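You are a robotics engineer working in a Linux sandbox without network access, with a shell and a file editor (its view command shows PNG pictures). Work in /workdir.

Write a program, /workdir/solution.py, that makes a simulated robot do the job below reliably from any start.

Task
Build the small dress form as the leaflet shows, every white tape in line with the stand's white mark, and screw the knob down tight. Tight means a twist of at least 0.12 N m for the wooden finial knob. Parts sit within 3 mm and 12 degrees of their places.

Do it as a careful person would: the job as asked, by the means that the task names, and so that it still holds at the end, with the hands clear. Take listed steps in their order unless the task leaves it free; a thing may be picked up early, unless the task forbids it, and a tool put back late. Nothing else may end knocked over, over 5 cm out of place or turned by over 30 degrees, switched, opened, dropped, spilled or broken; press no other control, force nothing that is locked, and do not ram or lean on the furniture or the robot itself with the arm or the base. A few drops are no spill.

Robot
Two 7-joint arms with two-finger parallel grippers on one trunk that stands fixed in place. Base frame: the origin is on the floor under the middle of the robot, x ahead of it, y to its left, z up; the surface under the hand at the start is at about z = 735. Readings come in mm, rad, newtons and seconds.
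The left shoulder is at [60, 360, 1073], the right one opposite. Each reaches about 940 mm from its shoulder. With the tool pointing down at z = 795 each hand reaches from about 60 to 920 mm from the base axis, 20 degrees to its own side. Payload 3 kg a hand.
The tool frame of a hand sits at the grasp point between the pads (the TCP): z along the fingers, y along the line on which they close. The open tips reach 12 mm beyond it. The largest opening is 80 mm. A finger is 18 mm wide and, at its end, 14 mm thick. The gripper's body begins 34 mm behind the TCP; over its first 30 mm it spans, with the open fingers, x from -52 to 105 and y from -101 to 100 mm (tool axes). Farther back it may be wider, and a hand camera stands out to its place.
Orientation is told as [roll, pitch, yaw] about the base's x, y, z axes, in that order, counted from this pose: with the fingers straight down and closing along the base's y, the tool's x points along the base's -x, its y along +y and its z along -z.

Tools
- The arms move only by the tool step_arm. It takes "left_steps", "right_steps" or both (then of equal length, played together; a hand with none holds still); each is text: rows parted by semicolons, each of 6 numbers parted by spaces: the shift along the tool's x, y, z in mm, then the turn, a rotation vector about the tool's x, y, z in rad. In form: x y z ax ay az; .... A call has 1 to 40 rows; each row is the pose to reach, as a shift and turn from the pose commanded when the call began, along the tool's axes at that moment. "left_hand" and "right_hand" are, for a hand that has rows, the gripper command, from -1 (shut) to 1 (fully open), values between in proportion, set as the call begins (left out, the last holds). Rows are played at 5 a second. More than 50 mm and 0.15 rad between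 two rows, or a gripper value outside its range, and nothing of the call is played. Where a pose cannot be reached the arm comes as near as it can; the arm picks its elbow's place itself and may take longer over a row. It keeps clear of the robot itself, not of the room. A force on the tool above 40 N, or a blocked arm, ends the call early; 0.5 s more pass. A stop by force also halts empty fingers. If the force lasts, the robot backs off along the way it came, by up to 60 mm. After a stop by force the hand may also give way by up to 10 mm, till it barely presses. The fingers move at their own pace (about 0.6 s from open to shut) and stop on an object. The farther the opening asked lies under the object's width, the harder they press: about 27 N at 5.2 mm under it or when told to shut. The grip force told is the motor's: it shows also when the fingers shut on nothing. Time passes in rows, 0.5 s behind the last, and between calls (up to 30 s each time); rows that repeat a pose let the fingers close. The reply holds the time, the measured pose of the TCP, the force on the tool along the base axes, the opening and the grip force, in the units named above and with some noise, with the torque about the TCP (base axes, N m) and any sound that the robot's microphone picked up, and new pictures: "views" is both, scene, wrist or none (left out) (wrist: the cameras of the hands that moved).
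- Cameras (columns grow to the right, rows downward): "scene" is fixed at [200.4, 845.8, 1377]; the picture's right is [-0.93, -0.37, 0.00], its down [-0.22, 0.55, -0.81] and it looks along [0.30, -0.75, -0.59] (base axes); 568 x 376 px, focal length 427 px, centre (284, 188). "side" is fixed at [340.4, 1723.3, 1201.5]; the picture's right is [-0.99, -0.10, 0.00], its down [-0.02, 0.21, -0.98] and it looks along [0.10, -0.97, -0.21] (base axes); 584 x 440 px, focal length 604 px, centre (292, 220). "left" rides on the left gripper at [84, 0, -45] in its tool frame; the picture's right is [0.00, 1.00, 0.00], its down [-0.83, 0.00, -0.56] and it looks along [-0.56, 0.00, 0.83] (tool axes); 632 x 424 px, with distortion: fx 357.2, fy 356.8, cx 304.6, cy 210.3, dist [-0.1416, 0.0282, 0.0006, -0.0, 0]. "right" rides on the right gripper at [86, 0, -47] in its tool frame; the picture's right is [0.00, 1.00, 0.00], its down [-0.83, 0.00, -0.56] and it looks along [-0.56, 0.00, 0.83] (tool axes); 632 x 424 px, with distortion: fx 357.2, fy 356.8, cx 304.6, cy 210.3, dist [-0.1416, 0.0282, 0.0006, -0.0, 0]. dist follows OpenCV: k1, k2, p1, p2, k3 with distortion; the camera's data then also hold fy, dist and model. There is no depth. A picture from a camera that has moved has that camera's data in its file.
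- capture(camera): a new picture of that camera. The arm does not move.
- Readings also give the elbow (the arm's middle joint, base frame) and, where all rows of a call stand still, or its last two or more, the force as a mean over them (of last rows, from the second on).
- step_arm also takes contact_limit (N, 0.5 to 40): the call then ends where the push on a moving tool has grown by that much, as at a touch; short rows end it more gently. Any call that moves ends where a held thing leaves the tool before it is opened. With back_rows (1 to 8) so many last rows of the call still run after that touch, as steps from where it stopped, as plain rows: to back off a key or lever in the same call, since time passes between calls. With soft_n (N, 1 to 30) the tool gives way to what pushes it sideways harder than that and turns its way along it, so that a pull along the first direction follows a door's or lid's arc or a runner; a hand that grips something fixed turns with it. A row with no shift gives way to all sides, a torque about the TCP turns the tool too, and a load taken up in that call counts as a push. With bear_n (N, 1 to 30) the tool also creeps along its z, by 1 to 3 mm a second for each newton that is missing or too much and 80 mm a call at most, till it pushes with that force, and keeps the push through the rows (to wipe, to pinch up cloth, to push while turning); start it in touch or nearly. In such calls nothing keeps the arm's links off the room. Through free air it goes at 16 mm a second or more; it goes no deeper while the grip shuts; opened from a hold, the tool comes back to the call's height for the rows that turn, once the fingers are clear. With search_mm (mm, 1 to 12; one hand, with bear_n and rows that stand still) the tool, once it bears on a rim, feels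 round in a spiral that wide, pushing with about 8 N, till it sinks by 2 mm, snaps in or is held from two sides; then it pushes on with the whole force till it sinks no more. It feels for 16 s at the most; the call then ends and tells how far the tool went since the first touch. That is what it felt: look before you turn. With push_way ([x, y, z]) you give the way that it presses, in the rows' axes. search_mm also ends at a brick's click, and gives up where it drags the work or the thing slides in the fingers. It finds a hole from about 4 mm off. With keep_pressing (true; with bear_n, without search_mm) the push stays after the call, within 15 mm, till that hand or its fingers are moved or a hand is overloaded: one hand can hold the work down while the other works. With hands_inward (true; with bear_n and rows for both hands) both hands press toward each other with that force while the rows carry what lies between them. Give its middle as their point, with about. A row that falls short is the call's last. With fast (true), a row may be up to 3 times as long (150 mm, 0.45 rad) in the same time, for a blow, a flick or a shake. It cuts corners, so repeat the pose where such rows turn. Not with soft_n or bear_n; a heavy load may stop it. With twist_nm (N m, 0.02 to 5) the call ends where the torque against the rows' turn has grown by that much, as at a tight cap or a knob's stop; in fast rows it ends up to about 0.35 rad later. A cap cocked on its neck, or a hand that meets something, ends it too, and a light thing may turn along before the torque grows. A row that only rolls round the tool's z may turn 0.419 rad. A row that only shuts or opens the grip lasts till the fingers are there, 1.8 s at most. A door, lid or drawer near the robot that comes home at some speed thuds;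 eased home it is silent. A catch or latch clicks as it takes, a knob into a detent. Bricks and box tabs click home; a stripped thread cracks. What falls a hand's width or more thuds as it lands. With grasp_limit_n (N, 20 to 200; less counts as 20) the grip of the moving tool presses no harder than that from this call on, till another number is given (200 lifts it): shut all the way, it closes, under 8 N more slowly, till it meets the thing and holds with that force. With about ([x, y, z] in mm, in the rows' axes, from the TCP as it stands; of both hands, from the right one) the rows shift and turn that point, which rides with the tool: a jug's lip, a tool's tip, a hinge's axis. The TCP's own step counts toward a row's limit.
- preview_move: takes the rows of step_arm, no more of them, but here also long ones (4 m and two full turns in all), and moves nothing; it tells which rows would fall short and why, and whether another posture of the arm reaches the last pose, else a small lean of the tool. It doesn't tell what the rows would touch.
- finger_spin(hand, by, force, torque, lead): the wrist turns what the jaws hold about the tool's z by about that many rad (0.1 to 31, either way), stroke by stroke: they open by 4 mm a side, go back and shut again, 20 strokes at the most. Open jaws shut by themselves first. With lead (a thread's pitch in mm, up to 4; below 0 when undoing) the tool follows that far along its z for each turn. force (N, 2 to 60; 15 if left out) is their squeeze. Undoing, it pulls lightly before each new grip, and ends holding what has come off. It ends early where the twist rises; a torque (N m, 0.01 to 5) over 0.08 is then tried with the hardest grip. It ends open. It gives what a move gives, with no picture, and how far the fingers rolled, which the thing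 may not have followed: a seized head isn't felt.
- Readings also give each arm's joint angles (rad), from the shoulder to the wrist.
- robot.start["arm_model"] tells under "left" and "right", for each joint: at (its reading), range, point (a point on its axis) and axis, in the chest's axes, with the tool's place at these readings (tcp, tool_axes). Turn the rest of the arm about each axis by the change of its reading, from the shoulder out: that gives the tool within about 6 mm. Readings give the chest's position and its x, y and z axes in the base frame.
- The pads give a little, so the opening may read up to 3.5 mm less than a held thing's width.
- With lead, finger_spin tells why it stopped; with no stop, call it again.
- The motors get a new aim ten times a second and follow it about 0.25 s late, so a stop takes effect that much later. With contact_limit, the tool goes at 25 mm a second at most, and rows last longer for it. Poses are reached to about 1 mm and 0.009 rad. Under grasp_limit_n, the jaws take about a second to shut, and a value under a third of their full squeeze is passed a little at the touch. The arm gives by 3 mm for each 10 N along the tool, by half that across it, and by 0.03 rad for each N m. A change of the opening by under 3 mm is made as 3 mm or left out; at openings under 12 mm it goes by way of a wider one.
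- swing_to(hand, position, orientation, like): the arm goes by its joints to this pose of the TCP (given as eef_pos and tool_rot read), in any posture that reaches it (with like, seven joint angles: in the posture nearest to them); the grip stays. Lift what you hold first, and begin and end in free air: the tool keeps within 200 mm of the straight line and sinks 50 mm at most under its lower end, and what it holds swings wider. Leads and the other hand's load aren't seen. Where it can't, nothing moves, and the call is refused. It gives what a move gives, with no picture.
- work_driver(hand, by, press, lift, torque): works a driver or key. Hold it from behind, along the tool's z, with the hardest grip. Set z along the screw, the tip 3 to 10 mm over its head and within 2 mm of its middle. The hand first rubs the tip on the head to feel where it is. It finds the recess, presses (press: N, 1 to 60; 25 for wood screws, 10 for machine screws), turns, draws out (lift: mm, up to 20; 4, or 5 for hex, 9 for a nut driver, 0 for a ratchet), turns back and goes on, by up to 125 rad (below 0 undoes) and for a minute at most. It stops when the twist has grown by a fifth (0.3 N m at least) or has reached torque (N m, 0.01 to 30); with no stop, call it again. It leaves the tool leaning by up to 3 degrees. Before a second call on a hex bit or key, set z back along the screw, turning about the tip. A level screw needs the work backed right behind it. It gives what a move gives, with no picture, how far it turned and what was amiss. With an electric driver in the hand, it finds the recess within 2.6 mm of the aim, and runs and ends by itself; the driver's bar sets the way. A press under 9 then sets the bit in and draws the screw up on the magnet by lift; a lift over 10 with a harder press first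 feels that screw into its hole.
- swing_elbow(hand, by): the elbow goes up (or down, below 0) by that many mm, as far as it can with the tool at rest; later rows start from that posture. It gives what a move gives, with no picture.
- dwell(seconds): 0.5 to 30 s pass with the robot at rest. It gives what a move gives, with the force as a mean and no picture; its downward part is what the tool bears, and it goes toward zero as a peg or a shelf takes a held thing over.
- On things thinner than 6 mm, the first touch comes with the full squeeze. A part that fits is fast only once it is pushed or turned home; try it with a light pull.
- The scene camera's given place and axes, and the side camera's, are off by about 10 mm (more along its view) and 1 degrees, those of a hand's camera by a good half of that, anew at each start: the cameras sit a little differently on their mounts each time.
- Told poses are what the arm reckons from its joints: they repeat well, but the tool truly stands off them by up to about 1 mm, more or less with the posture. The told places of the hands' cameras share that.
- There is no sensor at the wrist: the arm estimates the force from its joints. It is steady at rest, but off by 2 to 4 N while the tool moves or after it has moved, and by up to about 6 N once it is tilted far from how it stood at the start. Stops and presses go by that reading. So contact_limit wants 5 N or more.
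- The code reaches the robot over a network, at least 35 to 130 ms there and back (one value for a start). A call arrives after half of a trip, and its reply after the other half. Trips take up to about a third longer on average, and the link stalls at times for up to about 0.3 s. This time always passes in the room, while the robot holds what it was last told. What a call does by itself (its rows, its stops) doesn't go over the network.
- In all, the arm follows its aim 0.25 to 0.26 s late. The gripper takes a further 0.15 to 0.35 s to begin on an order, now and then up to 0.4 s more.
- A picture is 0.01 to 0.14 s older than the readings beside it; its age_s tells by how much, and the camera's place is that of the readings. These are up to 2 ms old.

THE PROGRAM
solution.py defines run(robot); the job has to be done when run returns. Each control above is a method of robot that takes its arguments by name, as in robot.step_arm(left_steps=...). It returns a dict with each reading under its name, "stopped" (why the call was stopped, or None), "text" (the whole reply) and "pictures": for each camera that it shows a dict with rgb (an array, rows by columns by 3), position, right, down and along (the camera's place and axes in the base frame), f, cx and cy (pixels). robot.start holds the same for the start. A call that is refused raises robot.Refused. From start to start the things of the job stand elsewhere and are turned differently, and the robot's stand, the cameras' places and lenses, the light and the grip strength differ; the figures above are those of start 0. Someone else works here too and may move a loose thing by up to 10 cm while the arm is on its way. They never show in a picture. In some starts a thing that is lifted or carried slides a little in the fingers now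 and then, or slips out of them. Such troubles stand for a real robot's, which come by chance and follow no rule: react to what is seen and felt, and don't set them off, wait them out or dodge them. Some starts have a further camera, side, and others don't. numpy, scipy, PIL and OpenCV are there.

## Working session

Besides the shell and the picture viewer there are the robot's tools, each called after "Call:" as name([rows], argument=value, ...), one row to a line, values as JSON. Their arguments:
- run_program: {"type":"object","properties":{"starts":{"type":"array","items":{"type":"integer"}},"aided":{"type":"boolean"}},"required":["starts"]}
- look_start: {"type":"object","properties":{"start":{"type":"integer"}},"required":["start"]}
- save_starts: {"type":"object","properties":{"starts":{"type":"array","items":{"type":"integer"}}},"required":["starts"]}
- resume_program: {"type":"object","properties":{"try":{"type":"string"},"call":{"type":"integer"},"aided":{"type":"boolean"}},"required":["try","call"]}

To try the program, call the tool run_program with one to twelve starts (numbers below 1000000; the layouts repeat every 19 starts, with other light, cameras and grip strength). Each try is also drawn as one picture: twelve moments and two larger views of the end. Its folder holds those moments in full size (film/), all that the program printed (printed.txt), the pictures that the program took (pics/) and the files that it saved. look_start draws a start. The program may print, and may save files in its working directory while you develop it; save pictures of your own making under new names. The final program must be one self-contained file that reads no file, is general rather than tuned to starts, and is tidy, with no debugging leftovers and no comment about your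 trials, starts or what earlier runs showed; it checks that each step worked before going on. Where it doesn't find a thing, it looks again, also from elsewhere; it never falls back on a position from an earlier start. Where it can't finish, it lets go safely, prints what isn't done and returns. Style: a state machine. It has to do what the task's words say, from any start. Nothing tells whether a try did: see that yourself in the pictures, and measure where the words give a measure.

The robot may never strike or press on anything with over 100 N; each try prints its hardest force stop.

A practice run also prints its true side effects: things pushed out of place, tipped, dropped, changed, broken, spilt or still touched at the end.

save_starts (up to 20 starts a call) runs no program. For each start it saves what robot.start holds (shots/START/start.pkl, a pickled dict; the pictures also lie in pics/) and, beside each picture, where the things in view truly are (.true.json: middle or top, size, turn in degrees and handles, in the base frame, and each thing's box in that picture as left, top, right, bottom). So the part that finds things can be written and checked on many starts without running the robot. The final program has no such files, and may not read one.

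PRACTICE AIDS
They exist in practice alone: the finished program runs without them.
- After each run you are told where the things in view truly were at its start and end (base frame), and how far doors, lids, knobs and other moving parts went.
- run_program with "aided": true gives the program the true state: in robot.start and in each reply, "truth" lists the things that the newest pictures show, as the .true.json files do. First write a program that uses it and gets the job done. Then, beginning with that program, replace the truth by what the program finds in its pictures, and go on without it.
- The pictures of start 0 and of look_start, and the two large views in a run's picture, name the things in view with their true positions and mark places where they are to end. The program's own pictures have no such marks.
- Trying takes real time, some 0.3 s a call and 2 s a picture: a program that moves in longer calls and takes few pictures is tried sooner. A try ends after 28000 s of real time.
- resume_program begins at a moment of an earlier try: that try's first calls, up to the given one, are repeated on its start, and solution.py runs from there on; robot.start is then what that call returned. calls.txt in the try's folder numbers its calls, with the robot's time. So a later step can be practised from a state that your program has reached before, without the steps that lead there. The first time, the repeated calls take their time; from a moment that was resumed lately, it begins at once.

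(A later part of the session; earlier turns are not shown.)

```bash
cd /workdir && ls && wc -l src/*.py && cat build.py && cat src/60_job.py
```

```text
build.py
cam0.py
debug_part.py
dev.py
gridcal.py
kin0.py
lib0.py
mont.py
pics
replay.py
runs
shots
solution.py
src
start0
tmp
   97 src/00_head.py
  154 src/10_shapes.py
  280 src/20_vision.py
  348 src/30_find.py
  217 src/40_arm.py
  210 src/50_plan.py
  531 src/60_job.py
 1837 total
import glob,sys,re
code=''.join(open(f).read() for f in sorted(glob.glob('/workdir/src/*.py')))
if 'final' in sys.argv: code=''.join(l for l in code.splitlines(True) if not l.rstrip().endswith('#dbg'))
else: code+=open('/workdir/debug_part.py').read()
for extra in sys.argv[1:]:
    if extra.endswith('.pkl'):
        import pickle,os; d=pickle.load(open(extra,'rb')); k=re.search(r'start(\d+)',extra)[1]; d['start']=pickle.load(open(sorted(glob.glob(f'/workdir/runs/*_start{k}/start.pkl'))[-1],'rb')); d['start'].pop('pictures',0)
        if os.environ.get('STATE'): d['state']=os.environ['STATE']
        code+='\nRESUME=pickle.loads(%r)\n'%pickle.dumps(d)
    if extra.endswith('.py'): code+='\n'+open(extra).read()
open('/workdir/solution.py','w').write(code); compile(code,'solution.py','exec'); print(len(code.splitlines()),'lines')
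# ---------------------------------------------------------------- the job

class State(Enum):
    LOOK_ROUND = auto()
    CALIBRATE = auto()
    TAKE_STOCK = auto()
    PLAN_NEXT = auto()
    APPROACH = auto()
    GRASP = auto()
    SET_ASIDE = auto()
    ALIGN = auto()
    THREAD = auto()
    INSPECT = auto()
    STEADY_FORM = auto()
    SCREW = auto()
    TIGHTEN = auto()
    RELEASE = auto()
    RECOVER = auto()
    GIVE_UP = auto()
    DONE = auto()


# Places of the left camera (x, y, yaw, pitch, roll); those of later rounds count from the board's middle.
ROUNDS = [[(420, 90, 0, 24, 0), (600, 90, 0, 24, 0), (600, 320, 0, 24, 10), (420, 320, 0, 24, 10)],
          [(-90, 130, -60, 24, 0), (130, 150, -110, 24, 0), (130, 420, -30, 24, 0), (-40, 450, 0, 24, 0)],
          [(-60, 20, 0, 40, 0), (160, 20, -20, 20, 0), (160, 300, 20, 20, 0), (0, 300, 20, 40, 0)]]
TRIES_A_PART = 7
# What is added to the leaflet's outline, which is itself drawn wide; the narrow berths are for cornered parts.
LEAFLET_BERTHS = (8, -2, -12)
TOUCH_N = 8
# How far below the rod's tip a part's foot is led, and how far it has to get before it is let go.
THREAD_DEPTH = {CAP: (14.0, 8.0), KNOB: (6.0, 2.3)}
KNOB_OPENING = KNOB.size[0] + 12
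SINK_A_STROKE = 0.8 * STROKE / (2 * np.pi)
FELT_GIVE, TIGHT_NM = 1.6, 0.12
STAND_FROM_ABOVE = np.array([30, 30, 0.2, 0.002, 0.002, 0.04])
STAND_FROM_THE_SIDE = np.array([0.7, 0.7, 3, 0.005, 0.005, 0.01])
AIMS_ASIDE = np.array([(0, 0, 0), (0, 0, 0), (1.0, 1.2, 0), (-1.0, -1.2, 0), (-1.5, 1.0, 0), (1.5, -1.0, 0)])


class Builder:
    """The state machine: each state is the method of its name, which returns the next state."""

    def __init__(self, robot):
        self.arms = [Arm(robot, "left"), Arm(robot, "right")]
        self.board = self.stand = self.plan = self.held = self.taken_at = None
        self.subject, self.holder, self.knob = ORDER[0], None, None
        self.leaflet = np.empty((0, 3))
        self.views, self.round = [], 0
        self.loose, self.stacked = {}, []
        self.within_reach, self.failed, self.tries = set(), [], Counter()
        self.touches, self.trouble = 0, ""

    def run(self, state=State.LOOK_ROUND):
        """Whatever breaks a state off, be it a setback or a refused call, must not leave the hands in the work."""
        while state is not State.DONE:
            snapshot(self, state)  #dbg
            try:
                state = getattr(self, state.name.lower())()
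            except Exception as error:
                if not isinstance(error, Setback): import traceback; print(traceback.format_exc())  #dbg
                state = self.another_try(str(error), State.RECOVER)

    def another_try(self, trouble, state):
        """Counts a try for the part in hand; leads to the state as long as it has tries left."""
        print(f"{self.subject.name}: {trouble}")
        self.trouble = trouble
        self.tries[self.subject] += 1
        return state if self.tries[self.subject] < TRIES_A_PART else State.GIVE_UP

    @property
    def due(self):
        """The part whose turn it is."""
        return ORDER[len(self.stacked)]

    @property
    def arm(self):
        return self.plan.arm

    def surroundings(self, arm, without=(), stacked=None, berth=LEAFLET_BERTHS[0]):
        """What is in an arm's way, leaving out some loose parts."""
        obstacles = [balls(self.leaflet, berth)]
        for other in self.arms:
            obstacles.append(balls(other.chain.shoulder + np.outer(np.arange(-300, 61, 60), UP), 65))
            if other is not arm:
                obstacles.append(other.chain.bulk(other.joints))
        if self.stand:
            load = [shape.points[::3] + SEAT[shape] * UP for shape in (self.stacked if stacked is None else stacked)]
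            obstacles.append(balls(apply(self.stand.pose, np.concatenate([self.stand.shape.points[::2], *load])), 2))
            obstacles.append(balls(apply(self.stand.pose, np.outer(np.arange(20, ROD_TOP - 8, 6), UP)), 10))
        obstacles += [balls(thing.hull[::3], 1) for shape, thing in self.loose.items() if shape not in without]
        return Surroundings(self.board, obstacles)

    def look(self, arm):
        """A picture in which what the arm holds is left out."""
        view = arm.look()
        if self.held and arm is self.arm:
            view.hide(apply(arm.pose, self.held.hull), 6)
        return view

    # ------------------------------------------------------------ finding out where things are

    def look_round(self):
        if self.round == len(ROUNDS):
            self.trouble = f"the {self.due.name if self.stand else 'stand'} is nowhere to be seen"
            return State.GIVE_UP
        for arm in self.arms:
            arm.park()
        for arm in self.arms:
            x0, y0 = self.board[:2, 3] if self.round else (0, 0)
            for x, y, *angles in ROUNDS[self.round]:
                pose = arm.vantage(x0 + x, y0 + arm.side * y, *angles)
                if self.round == 0 or self.surroundings(arm).rehearse(arm, [[pose]], 80) < np.inf:
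                    arm.travel(pose)
                    self.views.append(self.look(arm))
            arm.park()
        self.round += 1
        return State.TAKE_STOCK if all(arm.camera.calibrated for arm in self.arms) else State.CALIBRATE

    def calibrate(self):
        """Finds how the cameras really sit, with more pictures from all round the stand."""
        for arm in self.arms:
            arm.camera.balance_on([view for view in self.views if view.camera is arm.camera])
        self.board = find_board(self.views)
        self.stand = find_bare_stand(self.views, self.search_area())
        if not self.stand:
            return State.LOOK_ROUND
        self.choose_rests()
        for arm in self.arms:
            for yaw in (10, -80, -170):
                arm.travel(tool_pose([*self.stand.pose[:2, 3], TIP_Z + 35], arm.side * yaw * DEGREE))
                self.views.append(arm.look())
            arm.park()
            own = [view for view in self.views if view.camera is arm.camera]
            resolve(agree(sightings_in(own, [self.stand.shape, *ORDER], self.search_area())), [arm.camera])
            arm.camera.calibrated = True
            note(arm.hand, offset(arm.camera.correction, np.eye(4)) * [1, 1, 1, 57.3, 57.3, 57.3])  #dbg
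        self.board = find_board(self.views)
        return State.TAKE_STOCK

    def search_area(self):
        """The cells of GRID in which parts may lie; it widens from round to round."""
        area = beyond(self.board, GRID) < 70 * self.round
        if len(self.leaflet):
            foot = self.leaflet[self.leaflet[:, 2] == TABLE_Z]
            area &= GRID[..., 0] < np.interp(GRID[..., 1], foot[:, 1], foot[:, 0] + 50, np.inf, np.inf)
        return area

    def choose_rests(self):
        """Lets the arms wait well to the sides of the stand."""
        y = self.stand.pose[1, 3]
        self.arms[0].rest_y = max(y + 380, 480)
        self.arms[1].rest_y = max(min(y - 380, -450), self.board[1, 3] - BOARD_SIZE[1] / 2 - 10)
        for arm in self.arms:
            arm.park()

    def take_stock(self):
        if len(self.stacked) < 2:
            stand = find_bare_stand(self.views, self.search_area())
        else:
            stand = find_loaded_stand(self.views, self.search_area(), Stand(self.stacked), self.stand.pose)
        if not stand:
            return State.LOOK_ROUND
        note('stand', against(stand))  #dbg
        self.stand = Thing(Stand(self.stacked), stand.pose)
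        if not self.held and self.due_is_on(self.views):
            return self.count_as_on()
        views = [view.without(map(self.stand.place, self.stand.shape.bodies)) for view in self.views]
        wanted = [shape for shape in ORDER[len(self.stacked):] if not (self.held and shape is self.held.shape)]
        self.loose = {shape: downhill(thing) for shape, thing in find_parts(views, self.search_area(), wanted).items()}
        for thing in self.loose.values(): note(' ', against(thing))  #dbg
        if not len(self.leaflet):
            self.leaflet = find_leaflet(views, self.board, self.loose.values())
        missing = [shape for shape in wanted if shape not in self.loose]
        rounds = min(max(1 + bool(missing), self.tries[self.subject] - 1), len(ROUNDS))
        if self.due in missing or self.round < rounds:
            return State.LOOK_ROUND
        self.within_reach.clear()
        self.choose_rests()
        if self.held:
            return State.ALIGN if self.plan.direct and self.tries[self.subject] % 3 else State.SET_ASIDE
        return State.PLAN_NEXT

    # ------------------------------------------------------------ taking a part

    def plan_for(self, shape, direct, berth=LEAFLET_BERTHS[0]):
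        """A direct plan reckons with things as they will be at the part's turn, the other kind as they are."""
        before = ORDER[:ORDER.index(shape)] if direct else self.stacked
        around = {arm: self.surroundings(arm, [shape, *before], before, berth) for arm in self.arms}
        return plan_pick(self.loose[shape], self.stand, around, direct, self.failed)

    def plans(self):
        """Plans for the next move, or None for those that fail, in the order in which they are wanted."""
        for shape in ORDER[len(self.stacked) + 1:]:
            if shape in self.loose and shape not in self.within_reach:
                self.within_reach.add(shape)
                if not self.plan_for(shape, True):
                    yield from (self.plan_for(shape, False, berth) for berth in LEAFLET_BERTHS)
        yield self.plan_for(self.due, True)
        yield from (self.plan_for(self.due, False, berth) for berth in LEAFLET_BERTHS)
        place = self.loose[self.due].pose
        for neighbour in sorted(self.loose.values(), key=lambda thing: apart(thing.pose, place))[1:]:
            if apart(neighbour.pose, place) < 110:
                yield self.plan_for(neighbour.shape, False)

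    def plan_next(self):
        """Parts that couldn't go straight onto the rod are moved aside early, while the rod is still bare."""
        self.subject = self.due
        if self.due not in self.loose:
            return State.RECOVER
        plan = next(filter(None, self.plans()), None)
        if not plan:
            raise Setback("there is no room to take it")
        self.plan, self.subject = plan, plan.shape
        note('plan', plan.arm.hand, plan.shape.name, plan.direct, plan.opening, angles(self.loose[plan.shape].pose @ plan.grip))  #dbg
        return State.APPROACH

    def grasp_pose(self):
        return clear_of_table(self.loose[self.plan.shape], self.plan.grip, self.plan.opening,
                              self.surroundings(self.arm))[0]

    def find_again(self, reach):
        """Checks in a new picture that the planned part lies where it did, and measures its place."""
        shape, view = self.plan.shape, self.arm.look()
        thing = refit(self.loose[shape], view, reach)
        note('seen', against(thing), 'merit', merit(thing, [view]), keep(view, [thing]))  #dbg
        step = offset(thing.pose, self.loose[shape].pose)
        if merit(thing, [view]) < (0.3 if is_toppled(thing) else 0.45) or norm(step[:2]) > 1.5 * reach:
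            raise Setback("it isn't where it was")
        if shape.taped and tape_contrast(turned(thing, np.pi), view) > tape_contrast(thing, view) + 0.25:
            raise Setback("its tape is on the other side")
        self.loose[shape] = thing

    def approach(self):
        arm, pose = self.arm, self.grasp_pose()
        self.failed.append((arm, pose))
        arm.travel(shifted(pose, 60 * UP), opening=self.plan.opening)
        self.find_again(6)
        pose = self.grasp_pose()
        arm.move(shifted(pose, 32 * UP))
        if arm.feel(pose, TOUCH_N) and arm.pose[2, 3] > pose[2, 3] + 3:
            raise Setback("a finger touched something on the way down")
        return State.GRASP

    def grasp(self):
        arm, shape = self.arm, self.plan.shape
        view = arm.look().bare(arm.pose)
        thing = Thing(shape, inverse(arm.pose) @ self.loose[shape].pose, np.array([5, 5, 1, 0.02, 0.02, 0.1]))
        fit([(thing, view)], 3)
        note('between', thing.support, offset(thing.pose, thing.expected), keep(view, [thing]))  #dbg
        if thing.support < 0.3:
            raise Setback("it isn't between the fingers")
        arm.shut()
        self.held, self.taken_at = thing, arm.pose
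        note('width', arm.width, arm.force)  #dbg
        self.check_grip()
        del self.loose[shape]
        arm.rise()
        self.check_grip()
        self.failed.pop()
        return State.ALIGN if self.plan.direct else State.SET_ASIDE

    def is_holding(self):
        return self.arm.width > 0.4 * self.held.shape.size.min()

    def check_grip(self):
        if not self.is_holding():
            self.held = None
            raise Setback("it is not in the fingers")

    def measure_held(self):
        """Finds how the part sits in the fingers; returns the picture, with the part left out, or None."""
        self.check_grip()
        view = self.arm.look()
        local = view.bare(self.arm.pose)
        thing = find_in_hand(self.held.shape, self.held.pose, local, self.arm.width)
        note('held', against(thing, self.arm.pose), 'slid', offset(thing.pose, self.held.pose), self.arm.width, keep(local, [thing]))  #dbg
        if thing.support < max(0.28, 0.46 - 0.06 * self.tries[thing.shape]):
            return None
        self.held = thing
        view.hide(apply(self.arm.pose, thing.hull), 4)
        return view

    def let_go(self, rise):
        """Opens the fingers clear of the part and takes the hand up."""
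        self.arm.set_fingers(np.ptp(apply(self.held.pose, self.held.shape.points)[:, 1]) + 12, rows=5)
        self.held = None
        self.arm.move(shifted(self.arm.pose, rise * UP))

    def put_down(self):
        """Lowers the held part until it touches a roomy spot of the board, or else its old place; tells its pose."""
        arm = self.arm
        pose = plan_set_down(arm, self.held, self.surroundings(arm), self.tries[self.held.shape])
        if pose is None:
            pose = shifted(self.taken_at, 5 * UP)
        arm.travel(shifted(pose, 20 * UP))
        self.check_grip()
        hand_low = apply(pose, hand_corners(arm.width))[:, 2].min()
        arm.feel(shifted(pose, (BOARD_Z - 3 - hand_low) * UP), TOUCH_N, pace=2.5)
        place = arm.pose @ self.held.pose
        self.let_go(60)
        return place

    def set_aside(self):
        """Moves the held part to where it is easy to take."""
        shape, place = self.held.shape, self.put_down()
        if tilt_of(place) > 20 * DEGREE:
            raise Setback("it could only be set down aslant")
        self.loose[shape] = Thing(shape, upright([*place[:2, 3], BOARD_Z], yaw_of(place)), FLAT)
        self.find_again(10)
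        self.arm.park()
        return self.another_try("it was set aside to be taken anew", State.PLAN_NEXT)

    # ------------------------------------------------------------ putting a part on the rod

    def measure_stand(self, view, spread=STAND_FROM_ABOVE):
        """Checks that the stand is where it was, and measures its place; the hips hide its mark later on."""
        stand = Thing(Stand(self.stacked), upright([*self.stand.pose[:2, 3], BOARD_Z], yaw_of(self.stand.pose)), spread)
        fit([(stand, view)], 6)
        note('stand', against(stand), 'mark', tape_contrast(stand, view), keep(view, [stand]))  #dbg
        if stand.support < 0.5 or (self.due in SLICES[:3] and tape_contrast(stand, view) < 0.3):
            raise Setback("the stand isn't where it was")
        self.stand = stand

    def aim(self, gap):
        return over_rod(self.arm, self.held.shape, inverse(self.held.pose), self.stand, gap)

    def align(self):
        """Brings the hole over the rod, measuring both in the same picture."""
        self.arm.travel(self.aim(18))
        for _ in range(4):
            view = self.measure_held()
            if not view or tilt_of(self.aim(0) @ frame(axes=TOOL_DOWN)) > 20 * DEGREE:
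                return State.SET_ASIDE
            self.measure_stand(view)
            miss = offset(self.aim(0), self.arm.pose)
            note('miss', miss)  #dbg
            if norm(miss[:2]) < 3 and norm(miss[3:]) < 3 * DEGREE:
                return State.THREAD
            self.arm.move(self.aim(14), pace=10)
        raise Setback("the hole doesn't stay over the rod")

    def thread(self):
        """Lowers the part until the rod is through it, and lets it slide down."""
        arm, shape = self.arm, self.held.shape
        aside = self.stand.pose[:3, :3] @ AIMS_ASIDE[self.touches % len(AIMS_ASIDE)]
        arm.move(shifted(self.aim(5), aside), pace=10)
        depth, enough = THREAD_DEPTH.get(shape, (20.0, 8.0))
        goal = shifted(self.aim(-depth), aside)
        arm.feel(goal, TOUCH_N, pace=2 if shape is KNOB else 3)
        note('thread', offset(arm.pose, goal), arm.force)  #dbg
        view = arm.look().bare(arm.pose)
        still = fit_in_hand(shape, self.held.pose, view, arm.width, STEADY, ignored=[DARK])
        note('still', against(still, arm.pose), offset(still.pose, self.held.pose), 'depth', TIP_Z - (arm.pose @ still.pose)[2, 3], keep(view, [still]))  #dbg
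        if still.support > 0.5 * self.held.support and (arm.pose @ still.pose)[2, 3] < TIP_Z - enough:
            self.let_go(TRAVEL_Z - arm.pose[2, 3])
            return State.INSPECT
        self.touches += 1
        if self.touches % len(AIMS_ASIDE) == 0:
            raise Setback("it doesn't go onto the rod")
        return State.ALIGN

    def due_is_on(self, views, play=3.0):
        """Whether the views show the due part in its place; with play, the knob may be at the top of its thread."""
        shape = self.due
        seat = self.stand.pose @ frame((SEAT[shape] + play * (shape is KNOB)) * UP)
        views = [view for view in views if in_sight(view, seat[:3, 3])]
        if not views:
            return False
        thing = Thing(shape, seat, np.array([0.7, 0.7, 10, 0.02, 0.02, 0.2]))
        fit([(thing, view) for view in views], 4)
        miss = offset(thing.pose, seat)
        note('seat', shape.name, miss, 'merit', merit(thing, views), keep(views[0], [thing]))  #dbg
        return (merit(thing, views) > 0.4 and norm(miss[:3]) < 3.5 + play
                and (not shape.taped or abs(miss[5]) < 12 * DEGREE))

    def count_as_on(self):
        print(f"{self.due.name}: on the stand")
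        self.touches = 0
        if self.due is KNOB:
            return State.STEADY_FORM
        self.stacked.append(self.due)
        return State.PLAN_NEXT

    def inspect(self):
        view = self.arm.look()
        self.arm.park()
        if not self.due_is_on([view]):
            raise Setback("it doesn't show in its place")
        return self.count_as_on()

    # ------------------------------------------------------------ screwing the knob down

    def steady_form(self):
        """Takes the form by its waist, so that it doesn't turn along with the knob."""
        hold = plan_hold(self.stand, {arm: self.surroundings(arm, stacked=ORDER) for arm in self.arms}, self.failed)
        if not hold:
            raise Setback("there is no room to hold the form")
        arm, (high, beside, waist) = hold.arm, way_to_waist(self.stand.pose @ hold.grip)
        note('hold', arm.hand, waist[:3, 2], hold.grip[:3, 2])  #dbg
        self.failed.append((arm, waist))
        arm.travel(high, opening=80)
        arm.move(beside)
        self.measure_stand(arm.look(), STAND_FROM_THE_SIDE)
        _, beside, waist = way_to_waist(self.stand.pose @ hold.grip)
        arm.move(beside)
        self.holder = arm
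        arm.move(waist, pace=10)
        arm.shut(FULL_GRIP_N)
        note('waist', arm.width, arm.force, arm.torque * 100)  #dbg
        if arm.width < 15:
            raise Setback("the form isn't between the fingers")
        self.knob = Thing(KNOB, self.stand.pose @ frame((SEAT[KNOB] + 4) * UP))
        self.turner.travel(over_knob(self.turner, self.knob.pose, -STROKE / 2, 25), opening=KNOB_OPENING)
        return State.SCREW

    @property
    def turner(self):
        return next(arm for arm in self.arms if arm is not self.holder)

    def measure_knob(self):
        """Looks at the knob from two sides and puts the open fingers round it; tells its height over its seat."""
        arm, views = self.turner, []
        for yaw in (-STROKE / 2, STROKE / 2):
            arm.move(over_knob(arm, self.knob.pose, yaw, 25))
            views.append(arm.look())
        knob = Thing(KNOB, self.knob.pose, np.array([5, 5, 5, 0.01, 0.01, 0.01]))
        fit([(knob, view) for view in views], 5)
        note('knob', against(knob), 'merit', merit(knob, views), 'gap', knob.pose[2, 3] - BOARD_Z - SEAT[KNOB], keep(views[0], [knob]))  #dbg
        check = Thing(KNOB, knob.pose, knob.spread)
        fit([(check, views[-1])], 2)
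        note('check', merit(check, views[-1:]))  #dbg
        if merit(check, views[-1:]) < 0.4:
            raise Setback("it doesn't show on top of the form")
        self.knob = knob
        arm.move(over_knob(arm, knob.pose, STROKE / 2, 0), pace=8)
        return knob.pose[2, 3] - BOARD_Z - SEAT[KNOB]

    def stroke(self, angle=STROKE, **options):
        """Turns the knob by a stroke of the wrist and goes back open; tells whether the stroke was cut short."""
        arm, start = self.turner, self.turner.pose
        arm.set_fingers(0, rows=4, grasp_limit_n=FULL_GRIP_N)
        if arm.width < 0.7 * KNOB.size[0]:
            raise Setback("it is not between the fingers")
        stopped = arm.roll(angle, **options)
        note('stroke', bool(stopped), arm.torque[2], arm.width, arm.force)  #dbg
        arm.set_fingers(KNOB_OPENING, rows=4)
        arm.roll(offset(inverse(arm.pose) @ start, np.eye(4))[5])
        if stopped and "torque" not in stopped:
            raise Setback(stopped)
        return bool(stopped)

    def screw(self):
        """Runs the knob down until it is near the cap."""
        for _ in range(int((self.measure_knob() - 1.5) / SINK_A_STROKE)):
            self.stroke()
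        return State.TIGHTEN

    def tighten(self):
        """Turns on till the felt is squeezed and the fingers slip; then two slow turns must meet a hard twist."""
        gap = self.measure_knob()
        if gap > 3.5:
            raise Setback("it doesn't go down")
        for strokes in (int((gap + FELT_GIVE) / SINK_A_STROKE), 2, 2, 2):
            for _ in range(strokes):
                self.stroke()
            if all(self.stroke(30 * DEGREE, twist_nm=1.7 * TIGHT_NM) for _ in range(2)):
                print("knob: tight")
                return State.RELEASE
        raise Setback("it doesn't get tight")

    def release(self):
        """Takes both hands away and checks that the form stands complete."""
        arm = self.turner
        self.clear_hands()
        arm.travel(aloft(over_knob(arm, self.knob.pose, 0, 0)))
        view = arm.look()
        arm.park()
        self.measure_stand(view)
        if not self.due_is_on([view], play=0.0):
            raise Setback("it doesn't show in its place")
        print("The dress form is built.")
        return State.DONE

    # ------------------------------------------------------------ when something goes wrong

    def clear_hands(self):
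        """Takes the hands up; one at the form's waist backs out when the other has left."""
        if self.holder:
            self.turner.set_fingers(KNOB_OPENING, rows=4)
            self.holder.set_fingers(80, rows=6)
        for arm in self.arms:
            if arm is not self.holder:
                arm.rise()
        if self.holder:
            self.turner.park()
            arm, self.holder = self.holder, None
            high, beside, _ = way_to_waist(arm.pose)
            arm.move(beside, pace=15)
            arm.move(high)
            arm.park()
        if self.held:
            self.arm.shut()
            self.held = self.held if self.is_holding() else None

    def recover(self):
        """Takes the hands up and starts looking anew."""
        self.clear_hands()
        for arm in self.arms:
            if not (self.held and arm is self.arm):
                arm.set_fingers(80)
        self.views, self.round = [], 0
        return State.LOOK_ROUND

    def give_up(self):
        """Sets down what is held, takes the hands away and tells what isn't done."""
        try:
            self.clear_hands()
            if self.held:
                self.put_down()
            for arm in self.arms:
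                arm.park()
        except Exception as error:
            print(f"Couldn't take the hands away: {error}.")
        print(f"Not done, as {self.trouble}. Not in place: "
              + ", ".join(shape.name for shape in ORDER[len(self.stacked):]))
        return State.DONE


def run(robot):
    Builder(robot).run()
```

```bash
cd /workdir && cat src/00_head.py src/40_arm.py; cat tmp/x_stick2.py
```

```text
"""Builds the small dress form: threads the parts on the stand's rod and screws the knob down.

Lengths are in mm, angles in rad, poses are 4 x 4 matrices in the robot's base frame.
"""
import copy
import itertools
from collections import Counter, namedtuple
from enum import Enum, auto

import cv2
import numpy as np
from scipy.spatial.transform import Rotation

TABLE_Z = 735.0
BOARD_Z = 741.0
BOARD_SIZE = np.array([360.0, 880.0])
UP = np.array([0.0, 0.0, 1.0])
TOOL_DOWN = np.diag([-1.0, 1.0, -1.0])
DEGREE = np.pi / 180


# ---------------------------------------------------------------- geometry

def turn(vector):
    return cv2.Rodrigues(np.array(vector, float))[0]


def frame(position=(0, 0, 0), axes=np.eye(3)):
    pose = np.eye(4)
    pose[:3, :3], pose[:3, 3] = axes, position
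    return pose


def inverse(pose):
    return frame(-pose[:3, 3] @ pose[:3, :3], pose[:3, :3].T)


def apply(pose, points):
    return np.asarray(points, float) @ pose[:3, :3].T + pose[:3, 3]


def turn_vector(axes):
    return cv2.Rodrigues(np.ascontiguousarray(axes))[0].ravel()


def offset(pose, origin):
    """Shift and turn that lead from origin to pose, along the base's axes."""
    return np.r_[pose[:3, 3] - origin[:3, 3], turn_vector(pose[:3, :3] @ origin[:3, :3].T)]


def nudged(pose, step):
    """The pose after a shift and a turn about its own origin, along the base's axes."""
    return frame(pose[:3, 3] + step[:3], turn(step[3:6]) @ pose[:3, :3])


def shifted(pose, shift):
    return frame(pose[:3, 3] + shift, pose[:3, :3])


def at_height(pose, z):
    return shifted(pose, (z - pose[2, 3]) * UP)


def upright(position, yaw):
    return frame(position, turn(yaw * UP))


def tool_pose(position, yaw=0.0, pitch=0.0, roll=0.0):
    return frame(position, Rotation.from_euler("xyz", [roll, pitch, yaw]).as_matrix() @ TOOL_DOWN)


def yaw_of(pose):
    return np.arctan2(pose[1, 0] - pose[0, 1], pose[0, 0] + pose[1, 1])


def tilt_of(pose):
    return np.arccos(np.clip(pose[2, 2], -1, 1))


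def wrap(angle):
    return (angle + np.pi) % (2 * np.pi) - np.pi


def norm(vectors):
    return np.linalg.norm(vectors, axis=-1)


def box(*spans):
    """The corners of a box with these spans along x, y and z."""
    return np.array(list(itertools.product(*spans)), float)


def apart(pose, other):
    """Distance of two poses as seen from above."""
    return norm(pose[:2, 3] - other[:2, 3])


# ---------------------------------------------------------------- arms

TRAVEL_Z, PARK_Z = 1090.0, 1280.0
ROW_SHIFT, ROW_TURN, ROWS_A_CALL = 45.0, 0.135, 22
CAMERA_PLACE = np.array([85.0, 0.0, -47.0])
WRIST_INWARD = np.array([1.57, 1.57, 0.75])
REACHED = np.array([2, 2, 2, 0.02, 0.02, 0.02])
GENTLE_GRIP_N, FULL_GRIP_N = 20, 200


class Setback(Exception):
    """A step didn't go as it should."""


def way(start, goal, pace=ROW_SHIFT):
    """Poses a row apart on the straight way from start to goal."""
    step = offset(goal, start)
    count = int(max(norm(step[:3]) / pace, norm(step[3:]) / ROW_TURN)) + 1
    return [nudged(start, share * step) for share in np.arange(1, count + 1) / count]


def aloft(pose):
    """The pose, raised if need be to the height that clears the rod."""
    return at_height(pose, max(pose[2, 3], TRAVEL_Z))


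def balls(points, radius):
    return np.c_[points, np.full(len(points), radius)]


class Chain:
    """The joints of an arm, to rehearse moves with."""

    def __init__(self, start, hand):
        model = start["arm_model"][hand]
        chest = frame(start["chest position"], np.array(start["chest axes"]).T)
        self.at, self.limits = np.array(model["at"]), np.array(model["range"])
        self.points, self.axes = apply(chest, model["point"]), np.array(model["axis"]) @ chest[:3, :3].T
        self.tool = chest @ frame(model["tcp"], np.array(model["tool_axes"]).T)
        self.shoulder = self.points[0]

    def forward(self, joints):
        """A point on each joint's axis, the axes and the tool's pose."""
        moved, points, axes = np.eye(4), [], []
        for point, axis, angle in zip(self.points, self.axes, joints - self.at):
            points.append(apply(moved, point))
            axes.append(moved[:3, :3] @ axis)
            spin = turn(axis * angle)
            moved = moved @ frame(point - spin @ point, spin)
        return np.array(points), np.array(axes), moved @ self.tool

    def toward(self, joints, pose, free=np.ones(7)):
        """The joints after a row to this pose; like the robot's, they move as little as they can."""
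        for _ in range(2):
            points, axes, tool = self.forward(joints)
            jacobian = np.c_[np.cross(axes, tool[:3, 3] - points) / 1000, axes].T * free
            miss = offset(pose, tool) * [1e-3, 1e-3, 1e-3, 1, 1, 1]
            joints = joints + jacobian.T @ np.linalg.solve(jacobian @ jacobian.T + 1e-5 * np.eye(6), miss)
            joints = np.clip(joints, *self.limits.T)
        return joints

    def posture(self, pose):
        """Joints that hold the tool at a pose, pointing down or level, with the elbow straight up."""
        joints, middle = self.at * [0, 1, 0, 1, 0, 1, 1], self.limits[6].mean()
        level = pose[2, 2] > -0.2
        heading = pose[:3, 3] - 200 * level * pose[:3, 2] - self.shoulder
        joints[0] = np.arctan2(heading[1], heading[0]) * self.axes[0, 2]
        if level:
            inward = np.sign(np.cross(heading, pose[:3, 2]) @ self.axes[0])
            joints[4:] = WRIST_INWARD * [inward, 1, inward]
        else:
            twist = yaw_of(pose @ inverse(self.forward(joints)[2])) * self.axes[6, 2]
            joints[6] = np.clip(middle + wrap(joints[6] + twist - middle), *self.limits[6])
        for step in way(self.forward(joints)[2], pose, 80) + [pose]:
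            joints = self.toward(joints, step, free=np.arange(7) != 2)
        return joints

    def journey(self, joints, start, goals):
        """The joints, each with the pose that they are meant to reach, on the way from start through the goals.

        Like Arm.travel, the way leads straight up and by a swing to over the first goal; then it goes straight.
        """
        for pose in way(start, aloft(start)):
            joints = self.toward(joints, pose)
            yield joints, pose
        start = aloft(goals[0])
        swung = self.posture(start)
        yield swung, start
        for share in np.arange(0.1, 1, 0.1):
            yield joints + share * (swung - joints), None
        joints = swung
        for last, goal in zip([start, *goals], goals):
            for pose in way(last, goal):
                joints = self.toward(joints, pose)
                yield joints, pose

    def links(self, joints):
        """Balls (x, y, z, radius) round the elbow, the forearm and the wrist, and the tool's pose."""
        points, axes, tool = self.forward(joints)
        elbow, wrist = points[3], points[5]
        fork = wrist + 0.3 * (elbow - wrist)
        rods = [(elbow, fork, 6, 68), (*apply(tool, [[0, 0, -135], [0, 0, -235]]), 4, 58)]
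        rods += [(point - 68 * axis, point + 68 * axis, 4, radius)
                 for point, axis, radius in ((elbow, axes[3], 65), (fork, axes[5], 55), (wrist, axes[5], 62))]
        return np.concatenate([balls(np.linspace(a, b, count), radius) for a, b, count, radius in rods]), tool

    def bulk(self, joints):
        """Balls round all that the other arm has to keep clear of, from the shoulder to the hand."""
        links, tool = self.links(joints)
        shoulder = self.shoulder + np.outer(np.arange(-120, 121, 60), self.forward(joints)[1][1])
        return np.r_[balls(shoulder, 28), links, balls(apply(tool, box((0, 70), (-60, 0, 60), (-60,))), 60)]


def finger_bodies(width):
    """Corners of the pads and of the slanted fingers behind them, in the tool's frame."""
    for side in (1, -1):
        yield box((-9, 9), (side * width / 2, side * (width / 2 + 14)), (-8, 12))
        yield np.r_[box((-9, 9), (side * width / 2, side * (width / 2 + 14)), (-8,)),
                    box((-11, 11), (side * (width / 2 + 4), side * (width / 2 + 28)), (-36,))]


class Arm:
    """An arm with its gripper and its camera, and its latest readings."""

    def __init__(self, robot, hand):
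        self.robot, self.hand, self.side = robot, hand, 1 if hand == "left" else -1
        self.chain, self.camera = Chain(robot.start, hand), Camera()
        self.read(robot.start)
        self.rest_y = self.side * 400

    def read(self, reply):
        """Takes the readings of a reply; tells why the call was stopped, if it was."""
        roll, pitch, yaw = reply[self.hand + "_tool_rot"]
        self.pose = tool_pose(reply[self.hand + "_eef_pos"], yaw, pitch, roll)
        self.joints, self.width = np.array(reply[self.hand + "_joint angles"]), reply[self.hand + "_width"]
        self.force, self.torque = (np.array(reply[self.hand + name]) for name in ("_wrist_force", "_wrist_torque"))  #dbg
        return reply["stopped"]

    def play(self, poses, opening=None, **options):
        """Plays a row to each pose; tells why the arm was stopped, if it was."""
        if opening is not None:
            options[self.hand + "_hand"] = float(np.clip(opening / 40 - 1, -1, 1))
        origin = self.pose
        for first in range(0, len(poses), ROWS_A_CALL):
            steps = [offset(inverse(origin) @ pose, np.eye(4)) for pose in poses[first:first + ROWS_A_CALL]]
            rows = "; ".join(" ".join(f"{value:.5f}" for value in step) for step in steps)
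            stopped = self.read(self.robot.step_arm(**{self.hand + "_steps": rows}, **options))
            if stopped:
                return stopped
            origin = poses[first + len(steps) - 1]
        return None

    def check_arrival(self, goal, stopped):
        miss = offset(self.pose, goal)
        if stopped or norm(miss[:3]) > 12 or norm(miss[3:]) > 0.08:
            raise Setback(f"the {self.hand} arm didn't get where it should: {stopped or 'out of reach'}")

    def move(self, goal, pace=ROW_SHIFT, **options):
        """Goes straight to a pose that is meant to be free."""
        self.check_arrival(goal, self.play(way(self.pose, goal, pace) + [goal], **options))

    def rise(self):
        """Goes straight up to the height that clears the rod; a stretched arm leans the tool to get there."""
        axis = np.cross(self.pose[:3, 3] - self.chain.shoulder, UP)
        for lean in (0.0, 0.2, 0.2):
            if self.pose[2, 3] < TRAVEL_Z - 3:
                goal = nudged(aloft(self.pose), np.r_[0, 0, 0, lean * axis / norm(axis)])
                if stopped := self.play(way(self.pose, goal) + [goal]):
                    raise Setback(stopped)
        self.check_arrival(aloft(self.pose), None)

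    def travel(self, goal, **options):
        """Goes up, swings across in a good posture and comes down to a pose."""
        self.rise()
        above, joints = aloft(goal), self.chain.posture(aloft(goal))
        if np.abs(joints - self.joints).max() > 0.03:
            angles = Rotation.from_matrix(above[:3, :3] @ TOOL_DOWN).as_euler("xyz")
            reply = self.robot.swing_to(hand=self.hand, position=above[:3, 3].tolist(),
                                        orientation=angles.tolist(), like=joints.tolist())
            self.check_arrival(above, self.read(reply))
            note('swing', np.abs(joints - self.joints).max(), offset(self.pose, above))  #dbg
        if goal[2, 3] < TRAVEL_Z or options:
            self.move(goal, **options)

    def feel(self, goal, limit, pace=4.0):
        """Goes slowly toward a pose; tells whether it touched something."""
        return bool(self.play(way(self.pose, goal, pace), contact_limit=limit))

    def roll(self, angle, **options):
        """Turns the tool about its own z in ten rows."""
        return self.play([self.pose @ upright((0, 0, 0), step) for step in np.arange(1, 11) / 10 * angle], **options)

    def set_fingers(self, opening, rows=3, **options):
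        return self.play([self.pose] * rows, opening, **options)

    def shut(self, force=GENTLE_GRIP_N):
        return self.set_fingers(0, rows=8, grasp_limit_n=force)

    @property
    def rest(self):
        return tool_pose((450, self.rest_y, PARK_Z), -self.side * np.pi / 2)

    def park(self):
        self.travel(self.rest)

    def look(self):
        view = View(self.robot.capture(camera=self.hand)["pictures"][self.hand], self.camera)
        for body in finger_bodies(self.width):
            view.hide(apply(self.pose, body), 4 if self.camera.calibrated else 25)
        return view

    def vantage(self, x, y, yaw, pitch, roll=0.0):
        """The tool's pose that puts the camera high over (x, y); the angles are mirrored for the right arm."""
        pose = tool_pose((x, y, 1207), self.side * yaw * DEGREE, pitch * DEGREE, self.side * roll * DEGREE)
        return pose @ frame(-CAMERA_PLACE)


def experiment(b):
    arm=b.arm
    def tell(s):
        arm.robot.capture(camera='scene'); t=_D['truth']['yellow felt slice']; st=_D['truth']['iron dress form stand']
        print(s,'| slice',t['centre'],t['tilt'],'stand',st['centre'],st['tilt'],'w',arm.width,'t %.0f'%_D['time']); return t['centre'][2]<950
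    tell('start')
    for k in range(3):
        arm.shut(); tell('shut')
        arm.set_fingers(54,rows=5)
        if tell('open'): return
    for k in range(10):
        arm.read(arm.robot.dwell(seconds=10))
        if tell('wait'): return
```

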